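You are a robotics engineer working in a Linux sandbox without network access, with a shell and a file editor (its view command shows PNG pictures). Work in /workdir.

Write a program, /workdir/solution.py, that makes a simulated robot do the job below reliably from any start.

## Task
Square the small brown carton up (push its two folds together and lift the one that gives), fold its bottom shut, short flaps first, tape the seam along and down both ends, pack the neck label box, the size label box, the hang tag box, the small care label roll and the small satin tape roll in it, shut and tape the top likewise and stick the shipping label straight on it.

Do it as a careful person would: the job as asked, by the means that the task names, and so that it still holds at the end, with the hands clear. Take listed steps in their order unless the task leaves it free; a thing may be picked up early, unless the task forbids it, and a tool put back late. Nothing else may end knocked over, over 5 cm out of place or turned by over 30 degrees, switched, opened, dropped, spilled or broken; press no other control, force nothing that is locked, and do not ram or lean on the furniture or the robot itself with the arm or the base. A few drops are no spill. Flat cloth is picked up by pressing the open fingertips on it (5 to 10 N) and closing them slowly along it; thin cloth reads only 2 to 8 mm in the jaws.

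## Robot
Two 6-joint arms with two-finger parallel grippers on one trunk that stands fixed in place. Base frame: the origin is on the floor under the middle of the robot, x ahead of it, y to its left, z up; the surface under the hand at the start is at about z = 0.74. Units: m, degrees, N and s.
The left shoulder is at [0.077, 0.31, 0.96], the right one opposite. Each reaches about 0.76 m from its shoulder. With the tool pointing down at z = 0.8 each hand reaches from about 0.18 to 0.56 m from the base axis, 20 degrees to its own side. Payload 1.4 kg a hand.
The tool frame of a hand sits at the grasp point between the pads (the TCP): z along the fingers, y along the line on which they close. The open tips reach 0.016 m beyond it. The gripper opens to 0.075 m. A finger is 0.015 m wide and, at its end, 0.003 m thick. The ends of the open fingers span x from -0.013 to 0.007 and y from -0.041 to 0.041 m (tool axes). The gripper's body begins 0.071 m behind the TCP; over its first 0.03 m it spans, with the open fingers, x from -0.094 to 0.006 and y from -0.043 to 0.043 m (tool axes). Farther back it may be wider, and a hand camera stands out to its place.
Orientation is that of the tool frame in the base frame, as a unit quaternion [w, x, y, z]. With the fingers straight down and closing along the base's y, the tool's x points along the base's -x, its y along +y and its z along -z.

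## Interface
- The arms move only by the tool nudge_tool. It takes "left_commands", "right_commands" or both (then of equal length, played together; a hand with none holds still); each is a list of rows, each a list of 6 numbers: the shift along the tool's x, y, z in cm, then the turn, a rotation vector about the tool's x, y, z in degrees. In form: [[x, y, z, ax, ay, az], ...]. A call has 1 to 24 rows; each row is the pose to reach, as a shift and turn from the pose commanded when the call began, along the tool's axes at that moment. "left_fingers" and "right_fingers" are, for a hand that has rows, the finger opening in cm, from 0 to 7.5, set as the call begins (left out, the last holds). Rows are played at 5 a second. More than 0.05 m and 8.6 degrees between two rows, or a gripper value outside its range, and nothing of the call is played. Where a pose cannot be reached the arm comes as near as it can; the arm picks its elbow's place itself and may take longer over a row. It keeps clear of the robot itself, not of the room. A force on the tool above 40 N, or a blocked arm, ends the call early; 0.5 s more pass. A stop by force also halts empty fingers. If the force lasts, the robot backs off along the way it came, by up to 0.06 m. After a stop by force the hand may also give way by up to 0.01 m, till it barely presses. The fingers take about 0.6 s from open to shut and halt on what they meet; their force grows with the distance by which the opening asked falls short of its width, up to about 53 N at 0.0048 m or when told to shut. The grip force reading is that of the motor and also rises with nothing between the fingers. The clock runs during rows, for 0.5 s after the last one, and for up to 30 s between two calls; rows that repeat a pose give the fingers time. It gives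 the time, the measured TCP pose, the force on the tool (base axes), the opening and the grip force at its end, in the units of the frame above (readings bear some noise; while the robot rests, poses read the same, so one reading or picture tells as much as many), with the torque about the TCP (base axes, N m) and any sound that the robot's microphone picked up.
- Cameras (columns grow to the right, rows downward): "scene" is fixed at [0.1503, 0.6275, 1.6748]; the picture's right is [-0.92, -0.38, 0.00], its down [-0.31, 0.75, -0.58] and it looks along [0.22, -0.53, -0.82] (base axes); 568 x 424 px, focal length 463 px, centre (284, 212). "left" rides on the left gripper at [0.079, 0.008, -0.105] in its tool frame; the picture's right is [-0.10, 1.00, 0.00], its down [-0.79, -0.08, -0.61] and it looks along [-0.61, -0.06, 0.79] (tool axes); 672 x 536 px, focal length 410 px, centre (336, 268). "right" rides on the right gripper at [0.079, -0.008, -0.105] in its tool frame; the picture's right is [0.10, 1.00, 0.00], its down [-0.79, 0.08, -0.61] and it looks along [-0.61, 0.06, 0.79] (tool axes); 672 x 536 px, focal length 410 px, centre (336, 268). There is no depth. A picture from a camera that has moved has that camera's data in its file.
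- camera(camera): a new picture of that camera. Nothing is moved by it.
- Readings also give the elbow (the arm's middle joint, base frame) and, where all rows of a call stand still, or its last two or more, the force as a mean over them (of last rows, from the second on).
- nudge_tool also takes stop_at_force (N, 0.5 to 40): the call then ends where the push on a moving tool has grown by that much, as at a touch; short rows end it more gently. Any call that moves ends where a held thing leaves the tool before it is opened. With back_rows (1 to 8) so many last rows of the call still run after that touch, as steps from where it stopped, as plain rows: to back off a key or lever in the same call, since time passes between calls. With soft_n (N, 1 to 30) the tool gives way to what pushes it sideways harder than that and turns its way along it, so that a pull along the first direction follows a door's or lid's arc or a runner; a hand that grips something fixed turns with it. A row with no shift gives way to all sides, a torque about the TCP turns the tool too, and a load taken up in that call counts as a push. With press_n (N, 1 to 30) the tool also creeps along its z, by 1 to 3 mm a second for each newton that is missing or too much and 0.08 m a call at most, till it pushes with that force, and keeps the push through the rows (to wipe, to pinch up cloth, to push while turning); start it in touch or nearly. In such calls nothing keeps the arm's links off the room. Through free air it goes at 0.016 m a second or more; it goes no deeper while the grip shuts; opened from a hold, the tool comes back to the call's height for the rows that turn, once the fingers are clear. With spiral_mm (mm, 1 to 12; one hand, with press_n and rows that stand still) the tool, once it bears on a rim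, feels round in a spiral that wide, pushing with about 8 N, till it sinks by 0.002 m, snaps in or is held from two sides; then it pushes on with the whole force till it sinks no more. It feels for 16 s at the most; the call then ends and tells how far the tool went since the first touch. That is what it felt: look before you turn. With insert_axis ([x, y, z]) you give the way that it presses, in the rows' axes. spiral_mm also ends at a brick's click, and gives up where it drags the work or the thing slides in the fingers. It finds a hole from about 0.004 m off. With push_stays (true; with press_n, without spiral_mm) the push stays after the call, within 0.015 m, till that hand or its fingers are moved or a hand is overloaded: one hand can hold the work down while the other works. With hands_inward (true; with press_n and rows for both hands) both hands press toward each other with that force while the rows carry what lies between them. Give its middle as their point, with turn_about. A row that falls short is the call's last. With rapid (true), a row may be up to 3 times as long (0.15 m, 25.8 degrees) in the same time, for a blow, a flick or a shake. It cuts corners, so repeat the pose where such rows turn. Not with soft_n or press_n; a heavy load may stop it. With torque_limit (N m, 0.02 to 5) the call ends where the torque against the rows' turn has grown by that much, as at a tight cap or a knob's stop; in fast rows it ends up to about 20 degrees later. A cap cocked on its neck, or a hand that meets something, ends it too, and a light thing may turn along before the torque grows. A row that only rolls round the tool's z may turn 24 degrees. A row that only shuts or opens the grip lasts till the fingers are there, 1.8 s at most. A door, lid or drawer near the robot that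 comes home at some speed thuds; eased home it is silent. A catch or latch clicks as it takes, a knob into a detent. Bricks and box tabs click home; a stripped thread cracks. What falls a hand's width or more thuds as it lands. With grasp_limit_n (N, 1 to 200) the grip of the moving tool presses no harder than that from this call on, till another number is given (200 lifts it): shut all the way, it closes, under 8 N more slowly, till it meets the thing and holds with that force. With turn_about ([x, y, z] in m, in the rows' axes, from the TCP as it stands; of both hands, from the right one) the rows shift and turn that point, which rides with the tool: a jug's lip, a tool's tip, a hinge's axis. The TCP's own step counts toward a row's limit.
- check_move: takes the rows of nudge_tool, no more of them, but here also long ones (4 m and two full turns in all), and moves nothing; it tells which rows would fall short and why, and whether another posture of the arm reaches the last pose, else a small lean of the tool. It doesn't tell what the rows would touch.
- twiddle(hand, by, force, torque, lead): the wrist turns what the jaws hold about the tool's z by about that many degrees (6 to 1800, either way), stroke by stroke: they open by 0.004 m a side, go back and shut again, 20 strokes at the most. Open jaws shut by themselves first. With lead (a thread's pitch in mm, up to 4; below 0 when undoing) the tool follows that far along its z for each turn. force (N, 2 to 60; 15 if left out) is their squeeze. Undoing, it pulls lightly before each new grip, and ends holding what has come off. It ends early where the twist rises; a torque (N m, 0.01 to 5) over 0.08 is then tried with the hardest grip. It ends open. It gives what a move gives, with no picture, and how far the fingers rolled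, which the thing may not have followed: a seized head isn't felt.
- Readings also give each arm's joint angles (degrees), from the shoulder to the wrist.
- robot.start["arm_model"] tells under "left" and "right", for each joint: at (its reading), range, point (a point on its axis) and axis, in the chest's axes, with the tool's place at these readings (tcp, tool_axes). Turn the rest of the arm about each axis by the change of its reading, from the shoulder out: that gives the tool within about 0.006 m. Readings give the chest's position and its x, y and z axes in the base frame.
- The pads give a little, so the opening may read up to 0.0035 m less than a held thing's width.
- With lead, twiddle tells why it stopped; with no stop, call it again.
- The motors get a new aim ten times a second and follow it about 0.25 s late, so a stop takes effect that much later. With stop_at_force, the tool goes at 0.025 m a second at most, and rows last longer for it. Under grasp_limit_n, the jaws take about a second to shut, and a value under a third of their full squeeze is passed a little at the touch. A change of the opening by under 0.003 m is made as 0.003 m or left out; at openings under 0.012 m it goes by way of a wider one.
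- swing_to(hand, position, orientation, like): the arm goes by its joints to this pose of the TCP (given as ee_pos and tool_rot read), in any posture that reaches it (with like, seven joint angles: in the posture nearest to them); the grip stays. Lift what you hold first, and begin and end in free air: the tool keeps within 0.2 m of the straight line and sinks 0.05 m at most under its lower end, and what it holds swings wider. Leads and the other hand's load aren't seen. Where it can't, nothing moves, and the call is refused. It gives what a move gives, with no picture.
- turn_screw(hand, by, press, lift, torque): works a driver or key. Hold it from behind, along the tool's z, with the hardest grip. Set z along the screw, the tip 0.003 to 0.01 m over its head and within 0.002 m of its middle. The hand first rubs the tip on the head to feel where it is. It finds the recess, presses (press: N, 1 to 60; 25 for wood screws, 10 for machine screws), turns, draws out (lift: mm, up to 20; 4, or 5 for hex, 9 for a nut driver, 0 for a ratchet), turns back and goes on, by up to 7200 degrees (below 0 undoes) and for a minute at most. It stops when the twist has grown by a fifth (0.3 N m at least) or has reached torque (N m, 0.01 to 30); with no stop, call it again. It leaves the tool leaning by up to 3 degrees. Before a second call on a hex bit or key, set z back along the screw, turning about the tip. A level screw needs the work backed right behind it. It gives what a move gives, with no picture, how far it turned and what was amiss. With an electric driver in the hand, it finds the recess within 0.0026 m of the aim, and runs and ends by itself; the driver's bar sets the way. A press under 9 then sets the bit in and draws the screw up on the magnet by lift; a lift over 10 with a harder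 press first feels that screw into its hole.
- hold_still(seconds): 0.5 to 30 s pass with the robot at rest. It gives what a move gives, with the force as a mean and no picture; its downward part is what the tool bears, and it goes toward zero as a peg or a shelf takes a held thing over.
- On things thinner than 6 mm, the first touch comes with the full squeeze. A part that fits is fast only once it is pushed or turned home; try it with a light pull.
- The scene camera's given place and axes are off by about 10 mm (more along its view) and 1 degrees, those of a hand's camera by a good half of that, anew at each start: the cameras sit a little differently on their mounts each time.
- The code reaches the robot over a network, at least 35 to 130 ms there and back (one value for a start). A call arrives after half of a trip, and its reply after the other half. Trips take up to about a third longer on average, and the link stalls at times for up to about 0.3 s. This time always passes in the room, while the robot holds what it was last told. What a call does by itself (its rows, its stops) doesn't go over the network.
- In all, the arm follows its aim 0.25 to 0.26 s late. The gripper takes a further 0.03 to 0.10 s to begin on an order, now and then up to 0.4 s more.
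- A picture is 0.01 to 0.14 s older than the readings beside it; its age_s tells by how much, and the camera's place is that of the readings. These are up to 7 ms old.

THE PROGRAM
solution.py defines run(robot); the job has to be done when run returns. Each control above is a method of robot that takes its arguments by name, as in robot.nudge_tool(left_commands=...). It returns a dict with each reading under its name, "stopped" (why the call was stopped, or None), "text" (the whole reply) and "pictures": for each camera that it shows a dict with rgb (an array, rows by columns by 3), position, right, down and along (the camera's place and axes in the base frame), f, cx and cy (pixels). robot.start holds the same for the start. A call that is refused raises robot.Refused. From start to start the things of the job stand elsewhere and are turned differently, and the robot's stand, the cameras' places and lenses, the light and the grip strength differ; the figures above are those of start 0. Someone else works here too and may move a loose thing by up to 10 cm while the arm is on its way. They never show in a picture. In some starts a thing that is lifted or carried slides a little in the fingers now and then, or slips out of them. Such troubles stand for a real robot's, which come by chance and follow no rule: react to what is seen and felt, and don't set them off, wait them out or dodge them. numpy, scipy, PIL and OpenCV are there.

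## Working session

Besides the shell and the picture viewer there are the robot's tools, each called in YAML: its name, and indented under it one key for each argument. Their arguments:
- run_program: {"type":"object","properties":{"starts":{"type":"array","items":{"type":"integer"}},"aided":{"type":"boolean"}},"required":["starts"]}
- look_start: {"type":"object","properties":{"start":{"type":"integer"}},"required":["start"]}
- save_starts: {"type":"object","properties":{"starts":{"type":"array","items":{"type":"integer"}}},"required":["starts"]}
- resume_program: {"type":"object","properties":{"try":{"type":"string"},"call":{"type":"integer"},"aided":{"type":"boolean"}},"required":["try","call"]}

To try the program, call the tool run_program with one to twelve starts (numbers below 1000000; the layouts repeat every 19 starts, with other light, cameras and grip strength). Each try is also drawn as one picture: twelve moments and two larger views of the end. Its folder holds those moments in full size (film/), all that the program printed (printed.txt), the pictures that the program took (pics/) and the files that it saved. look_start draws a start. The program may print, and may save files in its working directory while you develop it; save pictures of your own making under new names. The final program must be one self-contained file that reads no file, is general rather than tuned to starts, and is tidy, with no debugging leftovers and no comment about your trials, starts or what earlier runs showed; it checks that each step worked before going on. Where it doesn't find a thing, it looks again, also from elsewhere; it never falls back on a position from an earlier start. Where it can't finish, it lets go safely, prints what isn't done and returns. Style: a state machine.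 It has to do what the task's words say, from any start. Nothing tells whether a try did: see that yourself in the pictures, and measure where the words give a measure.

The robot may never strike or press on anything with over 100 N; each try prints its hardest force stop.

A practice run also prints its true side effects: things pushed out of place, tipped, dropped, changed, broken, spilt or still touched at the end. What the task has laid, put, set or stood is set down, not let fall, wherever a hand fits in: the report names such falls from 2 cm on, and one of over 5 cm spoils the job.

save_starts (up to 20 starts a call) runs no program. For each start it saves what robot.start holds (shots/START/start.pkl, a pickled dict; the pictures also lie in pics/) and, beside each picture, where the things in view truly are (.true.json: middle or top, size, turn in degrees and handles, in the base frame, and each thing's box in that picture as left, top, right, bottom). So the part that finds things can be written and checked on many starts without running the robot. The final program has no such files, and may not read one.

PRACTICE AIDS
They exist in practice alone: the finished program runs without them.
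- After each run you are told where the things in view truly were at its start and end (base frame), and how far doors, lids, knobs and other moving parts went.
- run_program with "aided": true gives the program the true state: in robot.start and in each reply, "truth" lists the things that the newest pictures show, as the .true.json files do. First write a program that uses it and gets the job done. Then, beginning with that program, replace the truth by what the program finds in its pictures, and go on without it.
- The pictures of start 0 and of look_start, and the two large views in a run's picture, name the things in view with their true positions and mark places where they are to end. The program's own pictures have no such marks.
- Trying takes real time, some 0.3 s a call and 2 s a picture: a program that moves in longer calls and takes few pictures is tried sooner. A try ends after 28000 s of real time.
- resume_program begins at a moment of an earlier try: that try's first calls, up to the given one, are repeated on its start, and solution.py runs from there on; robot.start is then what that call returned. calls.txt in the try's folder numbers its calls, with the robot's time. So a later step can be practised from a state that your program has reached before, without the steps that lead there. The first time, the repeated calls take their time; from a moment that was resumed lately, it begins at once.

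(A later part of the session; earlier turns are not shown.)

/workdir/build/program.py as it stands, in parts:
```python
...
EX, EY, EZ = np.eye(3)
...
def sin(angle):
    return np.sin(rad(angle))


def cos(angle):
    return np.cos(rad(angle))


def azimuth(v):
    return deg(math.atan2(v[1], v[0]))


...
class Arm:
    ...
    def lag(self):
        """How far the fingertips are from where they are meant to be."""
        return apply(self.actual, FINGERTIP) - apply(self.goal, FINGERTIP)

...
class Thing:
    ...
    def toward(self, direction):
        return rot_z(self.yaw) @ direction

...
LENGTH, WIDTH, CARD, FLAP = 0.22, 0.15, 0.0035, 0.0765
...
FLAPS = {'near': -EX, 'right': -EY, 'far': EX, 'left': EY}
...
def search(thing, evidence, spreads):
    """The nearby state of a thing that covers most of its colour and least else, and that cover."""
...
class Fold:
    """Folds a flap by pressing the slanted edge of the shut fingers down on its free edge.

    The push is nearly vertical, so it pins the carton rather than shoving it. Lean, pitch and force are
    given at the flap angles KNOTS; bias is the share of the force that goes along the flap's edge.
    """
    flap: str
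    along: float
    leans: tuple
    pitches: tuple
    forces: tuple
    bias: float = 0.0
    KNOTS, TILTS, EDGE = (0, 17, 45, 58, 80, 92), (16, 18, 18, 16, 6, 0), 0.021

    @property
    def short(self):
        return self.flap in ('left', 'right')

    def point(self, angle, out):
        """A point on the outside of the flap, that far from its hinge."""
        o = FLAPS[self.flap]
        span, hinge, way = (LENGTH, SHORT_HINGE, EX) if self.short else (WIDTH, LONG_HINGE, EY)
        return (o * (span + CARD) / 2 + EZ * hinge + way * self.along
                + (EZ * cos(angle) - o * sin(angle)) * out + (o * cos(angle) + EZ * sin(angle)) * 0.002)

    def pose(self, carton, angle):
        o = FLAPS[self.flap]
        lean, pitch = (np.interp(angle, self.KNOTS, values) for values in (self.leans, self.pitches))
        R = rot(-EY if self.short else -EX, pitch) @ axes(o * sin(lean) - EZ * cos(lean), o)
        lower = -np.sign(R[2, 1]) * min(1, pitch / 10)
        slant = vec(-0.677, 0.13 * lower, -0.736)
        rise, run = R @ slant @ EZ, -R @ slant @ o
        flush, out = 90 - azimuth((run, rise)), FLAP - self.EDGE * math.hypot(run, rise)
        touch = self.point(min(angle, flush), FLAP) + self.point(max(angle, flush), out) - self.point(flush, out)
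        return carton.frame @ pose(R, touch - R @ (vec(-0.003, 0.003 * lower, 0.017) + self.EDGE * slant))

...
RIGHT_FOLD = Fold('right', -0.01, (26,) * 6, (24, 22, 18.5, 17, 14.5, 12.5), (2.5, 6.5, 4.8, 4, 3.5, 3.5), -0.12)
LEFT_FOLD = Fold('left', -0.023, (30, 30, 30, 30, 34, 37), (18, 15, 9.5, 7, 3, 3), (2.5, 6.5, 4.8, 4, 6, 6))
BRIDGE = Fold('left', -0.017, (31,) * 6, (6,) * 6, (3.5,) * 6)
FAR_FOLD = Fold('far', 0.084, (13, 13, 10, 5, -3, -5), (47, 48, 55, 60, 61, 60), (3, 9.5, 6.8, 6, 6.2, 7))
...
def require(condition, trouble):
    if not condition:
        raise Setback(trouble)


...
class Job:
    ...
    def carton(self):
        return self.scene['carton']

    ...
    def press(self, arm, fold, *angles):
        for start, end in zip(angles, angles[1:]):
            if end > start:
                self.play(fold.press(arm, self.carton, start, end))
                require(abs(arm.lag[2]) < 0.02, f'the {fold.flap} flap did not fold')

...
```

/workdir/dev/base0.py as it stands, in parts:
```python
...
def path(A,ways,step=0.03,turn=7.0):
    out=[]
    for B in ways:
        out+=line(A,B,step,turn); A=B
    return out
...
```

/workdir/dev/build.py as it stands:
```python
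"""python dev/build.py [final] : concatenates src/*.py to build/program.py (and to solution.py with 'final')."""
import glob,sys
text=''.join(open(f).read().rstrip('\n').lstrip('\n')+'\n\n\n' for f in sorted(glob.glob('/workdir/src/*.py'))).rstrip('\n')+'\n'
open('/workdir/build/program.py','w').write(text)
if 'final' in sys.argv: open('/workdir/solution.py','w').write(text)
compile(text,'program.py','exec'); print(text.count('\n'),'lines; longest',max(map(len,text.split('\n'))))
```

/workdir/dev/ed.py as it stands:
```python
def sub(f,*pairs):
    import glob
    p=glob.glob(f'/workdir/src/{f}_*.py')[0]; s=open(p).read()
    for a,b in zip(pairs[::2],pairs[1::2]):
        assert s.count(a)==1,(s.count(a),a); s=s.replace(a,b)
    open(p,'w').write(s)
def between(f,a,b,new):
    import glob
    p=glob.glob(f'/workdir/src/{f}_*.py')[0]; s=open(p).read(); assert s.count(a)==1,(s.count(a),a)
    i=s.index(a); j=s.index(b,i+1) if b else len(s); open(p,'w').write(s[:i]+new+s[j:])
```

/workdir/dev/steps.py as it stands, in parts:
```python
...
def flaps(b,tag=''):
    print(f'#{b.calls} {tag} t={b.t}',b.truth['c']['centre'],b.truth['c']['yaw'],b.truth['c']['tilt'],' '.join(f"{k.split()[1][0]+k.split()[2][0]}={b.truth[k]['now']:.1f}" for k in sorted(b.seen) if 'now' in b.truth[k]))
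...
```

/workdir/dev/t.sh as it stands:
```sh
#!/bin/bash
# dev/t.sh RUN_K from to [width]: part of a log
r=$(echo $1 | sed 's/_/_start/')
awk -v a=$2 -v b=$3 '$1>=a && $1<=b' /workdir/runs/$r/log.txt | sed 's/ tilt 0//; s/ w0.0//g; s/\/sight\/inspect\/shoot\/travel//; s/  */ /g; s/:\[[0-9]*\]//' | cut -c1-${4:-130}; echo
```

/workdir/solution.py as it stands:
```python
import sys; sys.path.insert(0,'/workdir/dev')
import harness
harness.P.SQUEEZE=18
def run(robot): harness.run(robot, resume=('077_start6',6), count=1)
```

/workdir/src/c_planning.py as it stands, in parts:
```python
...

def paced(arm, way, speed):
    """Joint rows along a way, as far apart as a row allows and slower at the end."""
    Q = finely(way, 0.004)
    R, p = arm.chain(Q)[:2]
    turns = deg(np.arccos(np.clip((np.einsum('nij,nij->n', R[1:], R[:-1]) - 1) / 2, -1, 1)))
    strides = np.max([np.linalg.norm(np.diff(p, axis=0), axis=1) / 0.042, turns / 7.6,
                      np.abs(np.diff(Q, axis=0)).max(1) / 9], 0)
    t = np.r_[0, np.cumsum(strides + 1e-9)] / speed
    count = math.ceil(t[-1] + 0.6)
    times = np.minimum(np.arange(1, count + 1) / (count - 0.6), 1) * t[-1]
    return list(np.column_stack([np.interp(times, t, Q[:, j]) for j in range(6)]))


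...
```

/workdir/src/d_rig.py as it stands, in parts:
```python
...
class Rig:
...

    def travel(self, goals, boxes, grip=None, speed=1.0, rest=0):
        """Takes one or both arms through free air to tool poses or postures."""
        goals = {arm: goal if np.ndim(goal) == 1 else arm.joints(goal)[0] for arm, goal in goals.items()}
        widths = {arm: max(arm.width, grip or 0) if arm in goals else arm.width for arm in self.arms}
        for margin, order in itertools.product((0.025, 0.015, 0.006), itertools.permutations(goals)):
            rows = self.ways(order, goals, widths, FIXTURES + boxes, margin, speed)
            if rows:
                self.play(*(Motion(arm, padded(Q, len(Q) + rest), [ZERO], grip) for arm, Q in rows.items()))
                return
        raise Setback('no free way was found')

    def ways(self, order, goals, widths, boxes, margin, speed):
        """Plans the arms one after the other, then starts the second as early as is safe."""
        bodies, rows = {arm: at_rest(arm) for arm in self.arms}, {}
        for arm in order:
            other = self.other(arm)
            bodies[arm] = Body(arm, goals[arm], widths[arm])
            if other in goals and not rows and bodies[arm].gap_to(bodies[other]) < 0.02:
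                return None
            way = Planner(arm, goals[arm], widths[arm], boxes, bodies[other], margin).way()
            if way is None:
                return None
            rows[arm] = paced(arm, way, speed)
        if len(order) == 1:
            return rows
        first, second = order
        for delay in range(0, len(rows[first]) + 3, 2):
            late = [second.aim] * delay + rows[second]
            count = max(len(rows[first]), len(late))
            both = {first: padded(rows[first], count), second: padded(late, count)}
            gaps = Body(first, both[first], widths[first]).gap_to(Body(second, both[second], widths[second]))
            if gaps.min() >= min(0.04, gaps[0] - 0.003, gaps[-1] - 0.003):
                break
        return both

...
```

```bash
cd /workdir && python - <<'E'
import sys; sys.path.insert(0,'dev')
from ed import *
sub('d',"def travel(self, goals, boxes, grip=None, speed=1.0, rest=0):","def travel(self, goals, boxes, grip=None, rest=0):",
"FIXTURES + boxes, margin, speed)","FIXTURES + boxes, margin)","boxes, margin, speed):","boxes, margin):","paced(arm, way, speed)","paced(arm, way)")
sub('c',"def paced(arm, way, speed):","def paced(arm, way):","np.cumsum(strides + 1e-9)] / speed","np.cumsum(strides + 1e-9)]")
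E
python dev/build.py
cat > dev/flaps.py <<'E'
"python dev/flaps.py RUNGLOB [states]: carton drift in its own frame (across, along) and flap angles through the folding"
import sys,re,glob,math
names=sys.argv[2:] or ['fold_short_flaps','fold_far_flap','fold_near_flap']
for d in sorted(glob.glob(f'/workdir/runs/{sys.argv[1]}*')):
    out=[];yaw=43
    for l in open(d+'/log.txt'):
        w=l.split()
        if len(w)<4: continue
        if w[2]=='STATE':
            if w[4]==names[0]:
                if out: print(d[-9:],' '.join(out))
                out=[f'@{w[0]}']
            cur=w[4]; continue
        if not out or cur not in names: continue
        if w[2]=='fit': out.append('LOOK'); yaw=float(w[6]) if w[4]=='carton' else yaw; continue
        m=re.search(r'err \((-?\d+),(-?\d+),(-?\d+)\) (-?\d+)',l)
        if not m or 'travel' in w[2]: continue
        x,y=float(m[1]),float(m[2]); c,s=math.cos(math.radians(yaw)),math.sin(math.radians(yaw))
        A=dict(re.findall(r' ([rlbfW])(-?\d+)',l[m.end():]))
        k={'fold_short_flaps':'rl','fold_far_flap':'rbf','fold_near_flap':'bf'}.get(cur,'')
        out.append(f"[{c*x+s*y:.0f},{-s*x+c*y:.0f},{m[4]}|"+','.join(A.get(f,'?') for f in k)+']')
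    if out: print(d[-9:],' '.join(out))
E
python dev/flaps.py 077
```

```text
2670 lines; longest 119
77_start1 @177 [-0,8,0|2,0] [-2,13,-1|64,0] [-2,13,-1|116,?] [1,13,0|67,0] LOOK [-2,-4,-1|67,2] [-1,-7,-1|67,68] [-1,-7,-1|101,108] [-1,-7,-1|91,105] [-1,-7,-1|91,-5,0] [-1,-7,-1|91,25,0] [-1,-7,-1|91,51,0] [4,-13,4|89,52,0] [4,-13,4|89,74,0] [4,-13,4|90,90,0] [4,-13,4|90,90,0] [4,-13,4|90,90,0] [4,-13,4|90,90,0] LOOK [-1,2,1|90,0] [2,2,1|90,46] [2,2,1|90,90] [2,2,1|86,90] LOOK
7_start12 @247 [2,8,1|2,0] [2,14,1|61,0] [2,14,1|112,?] [3,15,2|65,0] LOOK [1,4,1|65,0] [1,1,1|65,64] [1,1,1|100,104] [1,1,-0|90,102] [1,1,-0|90,-5,0] [1,1,1|90,30,0] [1,1,1|90,51,0] [7,-5,4|89,51,0] [7,-5,4|89,73,0] [7,-5,4|90,90,0] [7,-5,4|90,90,0] [6,-5,4|90,90,0] [7,-5,4|90,90,0] LOOK [4,-2,1|90,0] [5,-2,1|90,39] [5,-2,1|90,90] [4,-2,1|86,90] LOOK
7_start13 @141 [-5,6,1|1,0] [-5,6,1|62,0] [-6,7,1|113,?] [-2,9,2|65,0] LOOK [-6,3,-0|65,2] [-5,1,-0|65,64] [-6,-0,-0|101,104] [-6,-0,-0|90,102] [-6,-0,-0|90,-5,0] [-6,-0,-0|90,26,0] [-6,-0,-0|90,52,0] [-2,-3,3|89,53,0] [-2,-3,3|89,77,0] [-2,-5,3|90,90,0] [-2,-5,3|90,90,0] [-2,-5,3|90,90,0] [-2,-5,3|90,90,0] LOOK [-7,6,1|90,1] [-4,6,1|90,54] [-4,6,1|90,90] [-4,6,1|86,90] LOOK
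7_start13 @345 [-6,8,0|0,?] [-6,8,0|65,?] [-6,8,0|105,?] [-6,8,0|60,?] LOOK [-5,6,1|60,2] [-5,6,1|60,65] [-7,1,2|?,105] [-7,1,2|?,102] [-7,1,2|?,0,2] [-7,3,2|?,0,28] [-7,3,3|?,0,50] [-4,5,4|85,0,53] [-3,8,5|88,0,74] [-3,8,5|90,0,90] [-3,8,5|90,0,90] [-3,8,5|90,0,90] [-3,8,5|90,0,90] LOOK [-5,7,0|0,90] [-5,7,0|50,90] [-5,7,0|90,90] [-5,7,0|90,86] LOOK
7_start17 @368 [1,9,1|2,0] [0,9,1|63,0] [0,9,1|111,?] [0,11,1|65,0] LOOK [2,-5,-1|65,2] [1,-8,0|65,65] [1,-18,0|86,93] [1,-18,0|80,94] [1,-18,0|79,-5,0] [-4,-21,-2|81,26,0] [-5,-21,-3|82,35,-0] [-31,-49,8|79,11,-0] [-31,-49,8|79,11,-0] [-31,-51,7|79,11,-0] [-23,-49,4|79,10,-0] [-23,-49,4|79,10,-0]
7_start17 @396 [2,1,1|79,71] [1,1,1|79,71] [-2,2,-0|80,69] [-2,2,-0|80,69] [-2,2,-0|80,69]
77_start2 @187 [3,12,0|2,-0] [3,16,0|61,-0] [4,15,-1|115,-0] [5,17,-1|66,-0] LOOK [1,4,-3|66,1] [2,-1,-3|66,67] [1,-1,-3|102,106] [2,-1,-3|90,103] [2,-1,-3|90,-4,0] [1,-1,-3|90,30,0] [2,-1,-3|90,51,0] [6,-7,1|89,52,0] [6,-7,1|89,78,0] [6,-7,1|90,90,0] [6,-7,1|90,90,0] [5,-8,1|90,90,0] [5,-8,1|90,90,0] LOOK [6,-1,-0|90,0] [10,-2,-0|90,42] [13,-1,-0|90,90] [13,-1,-0|84,90] LOOK
77_start2 @416 [1,-1,-1|2,?] [1,-1,-1|65,?] [1,-1,-1|107,?] [1,-1,-1|62,?] LOOK [2,1,-0|62,2] [2,1,-0|62,65] [1,-6,1|?,99] [1,-6,1|?,97] [1,-6,1|?,0,2] [2,-6,1|?,0,30] [2,-6,1|?,0,51] [4,-3,4|86,0,54] [4,-1,4|88,0,73] [4,-1,4|90,0,90] [4,-1,4|90,0,90] [4,-1,4|90,0,90] [4,-1,4|90,0,90] LOOK [4,1,0|1,90] [4,1,0|50,90] [4,1,0|90,90] [4,1,0|90,86] LOOK
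77_start4 @188 [-6,5,-1|0,0] [-6,5,-1|64,0] [-5,6,-1|114,0] [-4,8,0|66,0] LOOK [-8,6,-1|66,1] [-7,4,-1|66,67] [-7,4,-1|103,105] [-7,4,-1|90,102] [-7,4,-1|90,-5,0] [-7,4,-1|90,34,0] [-7,4,-1|90,51,0] [-4,-0,3|88,53,0] [-4,-0,3|89,76,0] [-4,-1,3|90,90,0] [-4,-1,3|90,90,0] [-4,-1,3|90,90,0] [-4,-1,3|90,90,0] LOOK [-2,5,0|90,0] [1,5,0|90,43] [4,5,0|90,90] [4,5,0|85,90] LOOK
77_start4 @594 [-8,5,-1|1,?] [-8,5,-1|65,?] [-8,5,-1|109,?] [-8,5,-1|63,?] LOOK [-6,4,-1|63,2] [-6,4,-1|63,67] [-6,4,-1|?,105] [-6,4,-1|91,103] [-6,4,-1|91,0,3] [-6,5,0|91,0,32] [-6,5,0|91,0,52] [-3,8,2|86,0,57] [-3,11,3|88,0,78] [-3,11,3|90,0,90] [-3,11,3|90,0,90] [-3,11,3|90,0,90] [-3,11,3|90,0,90] LOOK [-3,5,0|1,90] [-3,5,0|51,90] [-3,5,0|90,90] [-3,5,0|90,86] LOOK
77_start8 @202 [-0,6,-0|2,0] [-1,8,-1|64,0] [-1,8,-1|113,?] [1,10,-0|66,0] LOOK [3,0,-1|65,1] [4,-3,-1|65,65] [4,-3,-1|100,105] [4,-3,-1|88,100] [4,-3,-1|88,-4,0] [4,-3,-1|88,31,0] [3,-3,-1|88,52,0] [6,-6,2|89,54,0] [6,-6,2|89,74,0] [7,-10,2|90,90,0] [7,-10,2|90,90,0] [7,-10,2|90,90,0] [7,-10,2|90,90,0] LOOK [6,-2,-0|90,0] [9,-2,-0|90,41] [12,-2,-0|90,90] [12,-2,-0|85,90] LOOK
```

```bash
cd /workdir && cat > dev/flaps.py <<'E'
"python dev/flaps.py RUNGLOB [states]: carton drift (across, along, yaw | flaps) and hand lag <across, along, up> in the carton's frame"
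import sys,re,glob,math
names=sys.argv[2:] or ['fold_short_flaps','fold_far_flap','fold_near_flap']
for d in sorted(glob.glob(f'/workdir/runs/{sys.argv[1]}*')):
    out=[];yaw=43
    for l in open(d+'/log.txt'):
        w=l.split()
        if len(w)<4: continue
        if w[2]=='STATE':
            if w[4]==names[0]:
                if out: print(d[-9:],' '.join(out))
                out=[f'@{w[0]}']
            cur=w[4]; continue
        if not out or cur not in names: continue
        if w[2]=='fit': out.append('LOOK'); yaw=float(w[6]) if w[4]=='carton' else yaw; continue
        m=re.search(r'err \((-?\d+),(-?\d+),(-?\d+)\) (-?\d+)',l)
        if not m or 'travel' in w[2]: continue
        c,s=math.cos(math.radians(yaw)),math.sin(math.radians(yaw)); R=lambda x,y:f'{c*float(x)+s*float(y):.0f},{-s*float(x)+c*float(y):.0f}'
        A=dict(re.findall(r' ([rlbfW])(-?\d+)',l[m.end():]))
        k={'fold_short_flaps':'rl','fold_far_flap':'rbf','fold_near_flap':'bf'}.get(cur,'')
        out.append(f"[{R(m[1],m[2])},{m[4]}|"+','.join(A.get(f,'?') for f in k)+']'+''.join(f'{a}<{R(x,y)},{z}>' for a,x,y,z in re.findall(r'([LR]) lag\((-?\d+),(-?\d+),(-?\d+)',l)))
    if out: print(d[-9:],' '.join(out))
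E
python dev/flaps.py 077 fold_short_flaps | sed 's/@[0-9]* .*LOOK//'; python dev/flaps.py 077 fold_far_flap | cut -c1-190
```

```text
77_start1  [-2,-4,-1|67,2]R<-1,2,-1> [-1,-7,-1|67,68]R<-2,-4,-11> [-1,-7,-1|101,108]R<-1,4,-5> [-1,-7,-1|91,105]R<-8,4,-1>
7_start12  [1,4,1|65,0]R<1,0,-1> [1,1,1|65,64]R<1,-4,-6> [1,1,1|100,104]R<-0,1,-7> [1,1,-0|90,102]R<-7,3,-2>
7_start13  [-6,3,-0|65,2]R<-0,1,-2> [-5,1,-0|65,64]R<0,-1,-7> [-6,-0,-0|101,104]R<1,1,-7> [-6,-0,-0|90,102]R<-8,2,-3>
7_start13  [-5,6,1|60,2]R<0,-0,-2> [-5,6,1|60,65]R<3,-3,-8> [-7,1,2|?,105]R<1,6,-4> [-7,1,2|?,102]R<-7,7,-0>
7_start17  [2,-5,-1|65,2]R<1,1,-3> [1,-8,0|65,65]R<-1,-1,-9> [1,-18,0|86,93]R<-1,9,5> [1,-18,0|80,94]R<-8,11,7>
7_start17 @396 [2,1,1|79,71]R<-2,2,-3> [1,1,1|79,71]R<-15,6,-21> [-2,2,-0|80,69]L<-1,-0,-2>R<-13,2,-16> [-2,2,-0|80,69]L<1,-1,-2> [-2,2,-0|80,69]R<-1,1,-1>
77_start2  [1,4,-3|66,1]R<-1,1,-2> [2,-1,-3|66,67]R<-3,-4,-10> [1,-1,-3|102,106]R<-1,1,-8> [2,-1,-3|90,103]R<-8,1,-3>
77_start2  [2,1,-0|62,2]R<-0,3,-3> [2,1,-0|62,65]R<2,1,-9> [1,-6,1|?,99]R<1,11,1> [1,-6,1|?,97]R<-6,11,5>
77_start4  [-8,6,-1|66,1]R<1,0,-1> [-7,4,-1|66,67]R<2,-5,-9> [-7,4,-1|103,105]R<-1,2,-7> [-7,4,-1|90,102]R<-7,3,-2>
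77_start4  [-6,4,-1|63,2]R<-0,1,-2> [-6,4,-1|63,67]R<3,-1,-10> [-6,4,-1|?,105]R<2,1,-7> [-6,4,-1|91,103]R<-6,3,-2>
77_start8  [3,0,-1|65,1]R<-1,1,-2> [4,-3,-1|65,65]R<0,-3,-7> [4,-3,-1|100,105]R<-0,1,-7> [4,-3,-1|88,100]R<-8,2,-0>
77_start1 @192 [-1,-7,-1|91,-5,0]L<1,4,-2> [-1,-7,-1|91,25,0]L<-3,4,-6> [-1,-7,-1|91,51,0]L<-3,4,-6> [5,-13,4|89,52,0]R<0,-0,-3> [5,-13,4|89,74,0]L<-0,4,-9> [4,-13,4|90,90,0]L<3,2,-2> [5,-13
7_start12 @262 [1,1,-0|90,-5,0]L<-2,1,-3> [1,1,1|90,30,0]L<-6,3,-10> [1,1,1|90,51,0]L<-2,4,-7> [7,-5,4|89,51,0]R<4,-1,-3> [7,-5,4|89,73,0]L<1,5,-9> [7,-5,4|90,90,0]L<4,3,-4> [7,-5,4|90,90,0]
7_start13 @156 [-6,0,-0|90,-5,0]L<-0,1,-0> [-6,0,-0|90,26,0]L<-4,3,-6> [-6,0,-0|90,52,0]L<-2,4,-6> [-3,-3,3|89,53,0]R<1,-1,-0> [-3,-3,3|89,77,0]L<-2,4,-12> [-3,-4,3|90,90,0]L<3,4,-2> [-3,-4,
7_start13 @361 [-7,1,2|?,0,2]L<2,4,-5> [-6,3,2|?,0,28]L<-2,5,-10> [-6,3,3|?,0,50]L<3,4,-6> [-4,5,4|85,0,53]R<4,-1,-3> [-3,8,5|88,0,74]L<3,6,-9> [-3,8,5|90,0,90]L<6,2,-0> [-3,8,5|90,0,90]R<3,
7_start17 @383 [2,-18,0|79,-5,0]L<-0,4,-3> [-3,-21,-2|81,26,0]L<-2,8,-8> [-4,-21,-3|82,35,-0]L<15,10,5> [-29,-51,8|79,11,-0]R<-1,-1,-4> [-29,-51,8|79,11,-0]L<-10,31,-55> [-29,-52,7|79,11,-0]
77_start2 @202 [2,-1,-3|90,-4,0]L<4,4,-2> [1,-1,-3|90,30,0]L<-4,7,-8> [2,-1,-3|90,51,0]L<2,8,-6> [6,-7,1|89,52,0]R<-1,-0,-3> [6,-7,1|89,78,0]L<2,6,-13> [6,-7,1|90,90,0]L<6,3,-2> [6,-7,1|90,9
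77_start2 @431 [1,-6,1|?,0,2]L<2,5,-5> [2,-6,1|?,0,30]L<-4,6,-11> [2,-6,1|?,0,51]L<2,6,-8> [4,-3,4|86,0,54]R<2,-1,-2> [4,-1,4|88,0,73]L<3,7,-8> [4,-1,4|90,0,90]L<6,2,-1> [4,-1,4|90,0,90]R<1,
77_start4 @203 [-7,4,-1|90,-5,0]L<2,2,-3> [-7,4,-1|90,34,0]L<-6,3,-11> [-7,4,-1|90,51,0]L<3,4,-5> [-4,-0,3|88,53,0]R<-2,1,-1> [-4,-0,3|89,76,0]L<2,5,-10> [-4,-1,3|90,90,0]L<6,3,-1> [-4,-1,3|
77_start4 @609 [-6,4,-1|91,0,3]L<4,4,-2> [-6,5,0|91,0,32]L<-4,7,-10> [-6,5,0|91,0,52]L<3,6,-7> [-3,8,2|86,0,57]R<2,-2,-4> [-2,11,3|88,0,78]L<3,9,-12> [-2,11,3|90,0,90]L<8,3,-0> [-2,11,3|90,0
77_start8 @217 [4,-3,-1|88,-4,0]L<2,4,-2> [4,-3,-1|88,31,0]L<-4,4,-9> [3,-3,-1|88,52,0]L<0,6,-7> [7,-6,2|89,54,0]R<-1,-1,-1> [7,-6,2|89,74,0]L<3,6,-8> [7,-10,2|90,90,0]L<8,2,-1> [7,-10,2|90,
```

```bash
cd /workdir && python dev/flaps.py 077 fold_short_flaps | sed 's/LOOK.*//; s/@[0-9]* [^ ]* //' | cut -c1-100; python dev/flaps.py 077 fold_near_flap | sed 's/@.* LOOK \[/[/' | cut -c1-170;  python dev/flaps.py 077 fold_far_flap | awk '{print $1,$7,$8}'
```

```text
77_start1 [-2,13,-1|64,0]R<-4,1,-9> [-2,13,-1|116,?]R<-5,-9,3> [1,13,0|67,0]R<-2,-2,-1> 
7_start12 [2,14,1|61,0]R<-4,2,-7> [2,14,1|112,?]R<-3,-6,2> [3,15,2|65,0]R<-1,-1,-2> 
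7_start13 [-5,6,1|62,0]R<-4,1,-6> [-6,7,1|113,?]R<-5,-5,-2> [-2,9,2|65,0]R<-1,-1,-1> 
7_start13 [-7,8,0|65,?]R<-6,1,-8> [-7,8,0|105,?]R<-5,-9,1> [-7,8,0|60,?]R<-1,-3,-2> 
7_start17 [0,9,1|63,0]R<-2,1,-9> [0,9,1|111,?]R<-0,-6,3> [0,11,1|65,0]R<-1,-5,-2> 
7_start17 [1,1,1|79,71]R<-15,6,-21> [-2,2,-0|80,69]L<-1,-0,-2>R<-13,2,-16> [-2,2,-0|80,69]L<1,-1,-2>
77_start2 [3,16,0|61,-0]R<-1,2,-7> [4,15,-1|115,-0]R<-3,-7,1> [5,17,-1|66,-0]R<-1,-2,-1> 
77_start2 [1,-1,-1|65,?]R<-7,-1,-10> [1,-1,-1|107,?]R<-6,-6,-3> [1,-1,-1|62,?]R<-1,-1,-2> 
77_start4 [-6,5,-1|64,0]R<-2,2,-7> [-5,6,-1|114,0]R<-5,-7,-1> [-4,8,0|66,0]R<-1,-1,-1> 
77_start4 [-8,5,-1|65,?]R<-4,1,-7> [-8,5,-1|109,?]R<-7,-7,-3> [-8,5,-1|63,?]R<-1,-1,-2> 
77_start8 [-1,8,-1|64,0]R<-4,3,-10> [-1,8,-1|113,?]R<-5,-7,0> [1,10,-0|66,0]R<-1,-2,1> 
77_start1 [-1,2,1|90,0]L<1,-0,-1> [2,2,1|90,46]L<6,1,-3> [2,2,1|90,90]L<1,-2,-3> [2,2,1|86,90]L<-1,-2,-4>R<3,3,-4> LOOK
7_start12 [4,-2,1|90,0]L<2,1,-2> [5,-2,1|90,39]L<2,1,3> [5,-2,1|90,90]L<1,1,-4> [4,-2,1|86,90]L<1,2,-5>R<1,1,0> LOOK
7_start13 [-7,6,1|90,1]L<-1,2,-3> [-4,6,1|90,54]L<8,3,-12> [-4,6,1|90,90]L<-3,-3,-1> [-4,6,1|86,90]L<-2,-4,-2>R<4,3,4> LOOK
7_start13 [-5,7,0|0,90]L<1,-0,-1> [-5,7,0|50,90]L<7,1,-7> [-5,7,0|90,90]L<-2,1,-1> [-5,7,0|90,86]L<-1,1,-2>R<4,6,2> LOOK
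77_start2 [6,-1,-0|90,0]L<1,1,-2> [10,-2,-0|90,42]L<4,3,-1> [13,-1,-0|90,90]L<-1,-4,-3> [13,-1,-0|84,90]L<-1,-4,-4>R<4,-0,-0> LOOK
77_start2 [4,1,0|1,90]L<1,3,-2> [4,1,0|50,90]L<7,4,-8> [4,1,0|90,90]L<-1,-1,-3> [4,1,0|90,86]L<-1,-1,-4>R<1,6,0> LOOK
77_start4 [-2,5,0|90,0]L<1,-1,-2> [1,5,0|90,43]L<5,1,-1> [4,5,0|90,90]L<-2,-3,-2> [4,5,0|85,90]L<-2,-3,-3>R<2,2,-2> LOOK
77_start4 [-3,5,0|1,90]L<0,1,-2> [-3,5,0|51,90]L<7,1,-9> [-3,5,0|90,90]L<-1,-2,-1> [-3,5,0|90,86]L<-1,-2,-2>R<4,6,2> LOOK
77_start8 [6,-2,-0|90,0]L<1,1,-3> [9,-2,-0|90,41]L<3,1,-0> [12,-2,-0|90,90]L<-2,-3,-2> [12,-2,-0|85,90]L<-1,-3,-3>R<3,-0,3> LOOK
77_start1 [5,-13,4|89,74,0]L<-0,4,-9> [4,-13,4|90,90,0]L<3,2,-2>
7_start12 [7,-5,4|89,73,0]L<1,5,-9> [7,-5,4|90,90,0]L<4,3,-4>
7_start13 [-3,-3,3|89,77,0]L<-2,4,-12> [-3,-4,3|90,90,0]L<3,4,-2>
7_start13 [-3,8,5|88,0,74]L<3,6,-9> [-3,8,5|90,0,90]L<6,2,-0>
7_start17 [-29,-51,8|79,11,-0]L<-10,31,-55> [-29,-52,7|79,11,-0]L<-1,11,-22>R<-3,1,-5>
77_start2 [6,-7,1|89,78,0]L<2,6,-13> [6,-7,1|90,90,0]L<6,3,-2>
77_start2 [4,-1,4|88,0,73]L<3,7,-8> [4,-1,4|90,0,90]L<6,2,-1>
77_start4 [-4,-0,3|89,76,0]L<2,5,-10> [-4,-1,3|90,90,0]L<6,3,-1>
77_start4 [-2,11,3|88,0,78]L<3,9,-12> [-2,11,3|90,0,90]L<8,3,-0>
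77_start8 [7,-6,2|89,74,0]L<3,6,-8> [7,-10,2|90,90,0]L<8,2,-1>
```

```bash
cd /workdir && python - <<'E'
import sys; sys.path.insert(0,'dev')
from ed import *
sub('i',"""    given at the flap angles KNOTS; bias is the share of the force that goes along the flap's edge.
""","""    given at the flap angles KNOTS; bias is the share of the force that goes along the flap's edge, and
    overlap is how far the fingertips lie in from that edge in the end.
""","""    bias: float = 0.0
    KNOTS, TILTS, EDGE = (0, 17, 45, 58, 80, 92), (16, 18, 18, 16, 6, 0), 0.021
""","""    bias: float = 0.0
    overlap: float = 0.021
    KNOTS, TILTS = (0, 17, 45, 58, 80, 92), (16, 18, 18, 16, 6, 0)
""","""    def point(self, angle, out):""","""    def normal(self, angle):
        return FLAPS[self.flap] * cos(angle) + EZ * sin(angle)

    def point(self, angle, out):""",
"+ (EZ * cos(angle) - o * sin(angle)) * out + (o * cos(angle) + EZ * sin(angle)) * 0.002)","+ self.normal(angle + 90) * out + self.normal(angle) * 0.002)",
"""        flush, out = 90 - azimuth((run, rise)), FLAP - self.EDGE * math.hypot(run, rise)
""","""        overlap = np.interp(angle, (45, 75), (0.021, self.overlap))
        flush, out = 90 - azimuth((run, rise)), FLAP - overlap * math.hypot(run, rise)
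""","+ self.EDGE * slant))","+ overlap * slant))",
"""LEFT_FOLD = Fold('left', -0.023, (30, 30, 30, 30, 34, 37), (18, 15, 9.5, 7, 3, 3), (2.5, 6.5, 4.8, 4, 6, 6))
BRIDGE = Fold('left', -0.017, (31,) * 6, (6,) * 6, (3.5,) * 6)""",
"""LEFT_FOLD = Fold('left', -0.023, (30, 30, 30, 30, 34, 37), (18, 15, 9.5, 7, 3, 3), (2.5, 6.5, 4.8, 4, 6, 6), 0, 0.015)
BRIDGE = Fold('left', -0.017, (31,) * 6, (6,) * 6, (3.5,) * 6, 0, 0.015)""")
sub('k',"""                require(abs(arm.lag[2]) < 0.02, f'the {fold.flap} flap did not fold')""",
"""                shortfall = arm.lag @ self.carton.toward(fold.normal(end))
                require(-0.035 < shortfall < 0.008, f'the {fold.flap} flap did not fold')""")
E
python dev/build.py; dev/t.sh 077_1 96 97 150; grep LAYOUT runs/077_start1/log.txt; dev/t.sh 077_1 334 383 150 | sed 's/| err (.*//'
```

```text
2677 lines; longest 119
 96 154 fit q0.41 hang tag box (724,-161) 18.4 | err (-7,8) z758 7 [ov14]
 96 154 find q0.63 hang tag box (669,-189) 44.0 | err (48,35) z758 -19 [ov15]
 96 154 STATE 4 clear_space
 96 154 PRINT there is no better place for the hang tag box yet
 96 154 PRINT there is no better place for the care label roll yet
 96 154 PRINT there is no better place for the satin tape roll yet
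 96 154 STATE 5 drag_blank
 97 160 drag_blank/look L lag(-1,-2,-1) R lag(-2,-0,-0) | 

 57    89 LAYOUT (440,10) -3.0 lyi (410,-20) 43.0 in (390,10) 0.0 inve (410,-20) 43.0 up tape gun (-25,-625) -28.7
334 633 fit q0.93 carton (383,12) -8.0 upright w93 n0 f0 r0 l0 
334 633 STATE 29 pack
335 642 pack/relocate/pick/travel R lag(-1,0,-2) L lag(-1,-0,0) 
336 642 fit q0.37 hang tag box (660,-202) 48.7 
336 642 find q0.46 hang tag box (695,-189) 79.2 
337 646 pack/relocate/pick/look R lag(0,-3,-5) 
340 647 fit q0.81 hang tag box (722,-154) 25.2 
340 647 PRINT pack: the hang tag box is not where it was
341 649 let_go L lag(-2,-1,-1) F[4, 1, 3] w74.5 R lag(0,-2,-3) F[10, 4, 1] w75.0 
342 650 let_go/lift L lag(4,2,0) F[-3, -4, -5] w74.5 
343 651 let_go/lift R lag(2,-1,-5) F[0, -2, -4] w75.0 
343 651 STATE 30 review_turn
344 656 review_turn/look L lag(-2,0,-2) R lag(-2,1,0) 
346 656 fit q0.89 carton (385,11) -7.5 upright w92 n0 f0 r0 l0 
346 656 STATE 31 pack
347 668 pack/relocate/pick/travel R lag(-1,-6,-5) L lag(-0,-1,-1) 
348 668 fit q0.42 hang tag box (723,-158) 26.0 
348 668 find q0.49 hang tag box (682,-181) 46.4 
349 672 pack/relocate/pick/look R lag(0,-1,-6) 
350 672 fit q0.84 hang tag box (723,-155) 25.0 
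351 676 pack/relocate/pick/travel R lag(-2,-2,-6) 
352 677 pack/relocate/pick/take R lag(-1,-3,7) F[-7, -1, 10] w75.0 
353 680 pack/relocate/pick/take R lag(-1,-3,7) F[-9, -2, 9] w51.4 
354 682 pack/relocate/pick/take R lag(-2,-4,-11) F[2, 1, -4] w51.4 
355 684 pack/relocate/put/travel R lag(-6,5,-9) 
356 686 pack/relocate/put R lag(-3,3,4) F[-1, 1, 5] w51.5 
357 686 pack/relocate/put/release R lag(-2,4,5) F[0, 0, 5] w51.4 
358 688 pack/relocate/put/release R lag(-4,2,-4) F[-1, 0, 3] w75.0 
359 690 pack/relocate/put/lift R lag(1,3,-2) F[-1, 0, -4] w75.0 
362 691 fit q0.00 hang tag box (660,0) 3.4 
362 691 find q0.00 hang tag box (660,0) 3.4 
363 695 pack/relocate/look R lag(1,-1,-3) 
366 696 fit q0.75 hang tag box (661,5) 3.6 
366 696 STATE 32 pack
367 703 pack/relocate/pick/travel R lag(-4,-0,-1) L lag(-4,-4,-4) 
368 703 fit q0.00 hang tag box (661,5) 3.6 
368 703 find q0.00 hang tag box (661,5) 3.6 
369 707 pack/relocate/pick/look L lag(-3,4,-10) | 
370 707 fit q0.89 hang tag box (657,8) 3.4 
371 711 pack/relocate/pick/travel L lag(-3,-5,-2) | 
372 713 pack/relocate/pick/take L lag(-5,0,-8) F[1, -2, 3] w74.5 | 
373 716 pack/relocate/pick/take L lag(-4,-1,-9) F[-4, 3, 4] w51.4 | 
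374 718 pack/relocate/pick/take L lag(-2,0,-11) F[-2, 1, -6] w51.4 | 
375 721 TEXT heard: thud
375 721 TEXT stopped in row 7 (left hand): the held thing left the tool; the commanded pose is now the measured one
377 723 pack/relocate/put/travel L lag(0,0,0) | 
377 723 PRINT pack: a move was stopped (stopped in row 7 (left hand): the held thing left the tool; the commanded pose is now the measured one)
378 724 let_go L lag(0,0,0) F[0, 0, 0] w15.0 R lag(0,0,0) F[-1, 0, 0] w75.0 | 
379 725 let_go/lift L lag(3,0,2) F[0, 0, -4] w15.0 | 
380 727 let_go/lift R lag(3,-1,-1) F[-4, 3, -6] w75.0 | 
380 727 STATE 33 review_turn
381 732 review_turn/look L lag(-3,-0,-5) R lag(-0,-1,-1) | 
383 732 fit q0.94 carton (384,12) -8.0 upright w93 n0 f0 r0 l0 
383 732 STATE 34 pack
```

```bash
cd /workdir && dev/t.sh 077_1 57 96 150 | sed 's/| err (.*) [-0-9]* W.*//' | grep -v "survey/" | head -60; grep -n "hang\|drop\|floor\|fell" runs/077_start1/printed.txt | cut -c1-300 | head; ls runs/077_start1
```

```text
 57 89 find q0.85 tape gun (-14,-620) -61.8 | err (5,-3) z769 0 [ov2]
 57 89 find q0.85 shipping label (196,-531) -65.5 | err (2,2) z815 -0 [ov3]
 57 89 find q0.92 neck label box (320,26) 42.3 | [ov4]
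 57 89 find q0.79 size label box (424,107) 9.0 | err (-1,-3) z755 0 [ov5]
 57 89 find q0.77 hang tag box (435,-308) 2.0 | err (0,1) z758 0 [ov6]
 57 89 find q0.93 satin tape roll (513,-239) 0.0 | err (1,3) z756 -67 [ov7]
 57 89 find q0.83 care label roll (560,-103) 0.0 | err (-3,0) z756 -15 [ov8]
 57 89 LAYOUT (440,10) -3.0 lyi (410,-20) 43.0 in (390,10) 0.0 inve (410,-20) 43.0 up tape gun (-25,-625) -28.7
 57 89 STATE 1 clear_space
 58 95 clear_space/relocate/pick/travel L lag(-3,-1,-1) R lag(-1,2,3) | err (0,-0,0) 0 l0 W2 f0
 59 95 fit q0.92 neck label box (319,29) 42.5 | err (-0,-2) z757 -0 [ov9]
 60 97 clear_space/relocate/pick/take L lag(-5,2,-3) F[0, 0, 3] w72.0 | 
 61 100 clear_space/relocate/pick/take L lag(-4,1,-5) F[0, 1, 4] w49.3 | 
 62 101 clear_space/relocate/pick/take L lag(1,1,-4) F[-2, 1, -4] w49.3 | 
 63 105 clear_space/relocate/put/travel L lag(-4,7,-8) | 
 64 106 clear_space/relocate/put L lag(-3,3,-5) F[0, 0, 2] w49.3 | 
 65 107 clear_space/relocate/put/release L lag(-2,3,-5) F[-1, 1, 3] w49.3 | 
 66 108 clear_space/relocate/put/release L lag(-1,2,-5) F[-1, 1, 3] w73.3 | 
 67 110 clear_space/relocate/put/lift L lag(5,3,-2) F[-1, 1, -5] w73.3 | 
 70 111 fit q0.91 neck label box (644,24) -25.5 | err (-4,-1) z757 1 [ov10]
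 70 111 STATE 2 clear_space
 71 117 clear_space/relocate/pick/travel L lag(-1,2,-1) R lag(-6,1,-3) | 
 72 117 fit q0.90 size label box (428,105) 9.1 | err (-5,-1) z755 0 [ov11]
 73 119 clear_space/relocate/pick/take R lag(-4,-4,-3) F[0, 2, 2] w67.0 | 
 74 122 clear_space/relocate/pick/take R lag(-2,-3,-3) F[0, 1, 5] w44.2 | 
 75 124 clear_space/relocate/pick/take R lag(-0,-1,-5) F[-1, 0, -6] w44.2 | 
 76 126 clear_space/relocate/put/travel R lag(-5,1,-7) | 
 77 128 clear_space/relocate/put R lag(-3,0,-1) F[1, 0, 4] w44.3 | 
 78 129 clear_space/relocate/put/release R lag(-3,0,-1) F[-2, -1, 4] w44.2 | 
 79 130 clear_space/relocate/put/release R lag(-4,2,-3) F[0, 0, 3] w68.2 | 
 80 132 clear_space/relocate/put/lift R lag(1,3,-3) F[-1, 0, -3] w68.2 | 
 83 133 fit q0.91 size label box (661,-77) 27.7 | err (-7,0) z755 -0 [ov12]
 83 133 STATE 3 clear_space
 84 138 clear_space/relocate/pick/travel R lag(-3,-2,-4) L lag(-3,1,-3) | 
 85 138 fit q0.72 hang tag box (437,-310) 2.2 | err (-2,4) z758 0 [ov13]
 86 139 clear_space/relocate/pick/take R lag(-9,2,-6) F[1, 1, 4] w74.2 | 
 87 143 clear_space/relocate/pick/take R lag(-4,2,-2) F[1, 1, 4] w51.4 | 
 88 144 clear_space/relocate/pick/take R lag(-1,-0,-2) F[-1, 1, -6] w51.4 | 
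 89 148 clear_space/relocate/put/travel R lag(-8,1,-14) | 
 90 149 clear_space/relocate/put R lag(-2,2,-0) F[-4, -1, 5] w51.4 | 
 91 150 clear_space/relocate/put/release R lag(-2,2,-0) F[-6, -2, 5] w51.4 | 
 92 151 clear_space/relocate/put/release R lag(-3,2,-7) F[-1, -1, 3] w75.0 | 
 93 153 clear_space/relocate/put/lift R lag(-0,3,-4) F[-1, 0, -4] w75.0 | 
 96 154 fit q0.41 hang tag box (724,-161) 18.4 | err (-7,8) z758 7 [ov14]
 96 154 find q0.63 hang tag box (669,-189) 44.0 | err (48,35) z758 -19 [ov15]
 96 154 STATE 4 clear_space
 96 154 PRINT there is no better place for the hang tag box yet
 96 154 PRINT there is no better place for the care label roll yet
 96 154 PRINT there is no better place for the satin tape roll yet
 96 154 STATE 5 drag_blank

1:154 there is no better place for the hang tag box yet
4:647 pack: the hang tag box is not where it was
6:789 pack: the hang tag box was not found
7:853 pack: the hang tag box was not found
calls.txt
film
film.png
log.txt
ov
pics
printed.txt
program.txt
scene.pkl
solution.py
st
survey.pkl
```

View /workdir/runs/077_start1/film.png

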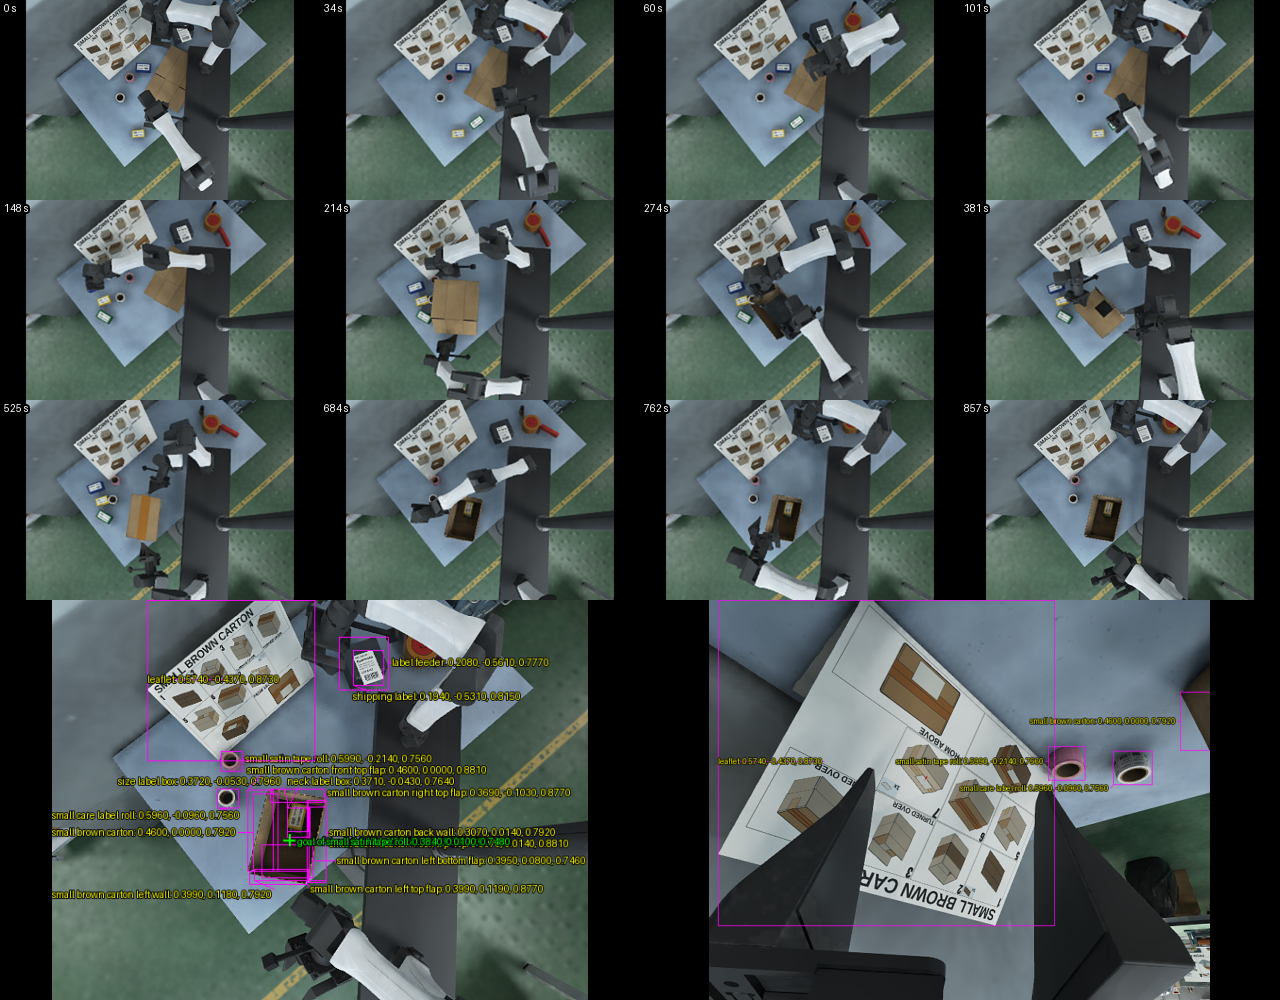

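```bash
cd /workdir && sed -n '372,378p' runs/077_start1/calls.txt | cut -c1-420; echo; dev/t.sh 077_4 357 385 170 | sed 's/| err (.*//' | head -30; sed -n '363,366p' runs/077_start4/calls.txt | cut -c1-300; grep -l "left the tool" runs/*/log.txt runs/*/printed.txt
```

```text
372 713.0 s nudge_tool
373 716.2 s nudge_tool
374 717.9 s nudge_tool
375 721.3 s nudge_tool
376 722.1 s swing_to
377 722.9 s swing_to
378 724.2 s nudge_tool

357 579 fit q0.89 carton (430,-3) 53.4 inverted w88 n83 f89 r90 l90 
357 579 STATE 25 tape
358 583 tape/look R lag(-2,1,-2) 
359 583 fit q0.90 tape gun (316,-469) 43.5 
360 585 tape/travel R lag(-4,4,-2) 
361 586 tape/take R lag(-6,5,-2) F[1, 0, 5] w49.9 
362 588 tape/take R lag(-3,0,-2) F[1, 2, 5] w21.8 
363 590 tape/take R lag(1,-2,-1) F[0, 0, -8] w21.8 
364 592 TEXT stopped in row 9 (right hand): the held thing left the tool; the commanded pose is now the measured one
366 594 tape/travel R lag(0,0,0) 
366 594 PRINT tape: a move was stopped (stopped in row 9 (right hand): the held thing left the tool; the commanded pose is now the measured one)
367 595 let_go L lag(0,0,0) F[0, 0, -1] w74.9 R lag(0,-0,0) F[0, 1, 1] w15.0 
368 597 let_go/lift L lag(2,-2,0) F[-5, 2, -7] w74.9 
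369 598 let_go/lift R lag(2,-0,1) F[1, 1, -5] w15.0 
369 598 STATE 26 review_flaps
370 601 review_flaps/look L lag(-1,-1,-2) R lag(0,1,0) 
379 606 fit q0.81 carton (429,-3) 52.9 inverted w88 n81 f99 r90 l90 
379 606 STATE 27 tape
380 609 tape/look R lag(0,-0,-1) 
381 609 fit q0.00 tape gun (316,-469) 43.5 
381 609 find q0.83 tape gun (446,-478) 75.0 
382 612 tape/travel R lag(-3,2,-4) 
383 613 tape/take R lag(-5,1,-1) F[1, 0, 5] w49.6 
384 615 tape/take R lag(-2,1,-1) F[0, -1, 5] w21.8 
385 616 tape/take R lag(2,1,-3) F[0, -1, -7] w21.8 

363 589.6 s nudge_tool
364 592.5 s nudge_tool
365 593.3 s swing_to
366 594.0 s swing_to
runs/077_start1/log.txt
runs/077_start4/log.txt
runs/077_start1/printed.txt
runs/077_start4/printed.txt
```

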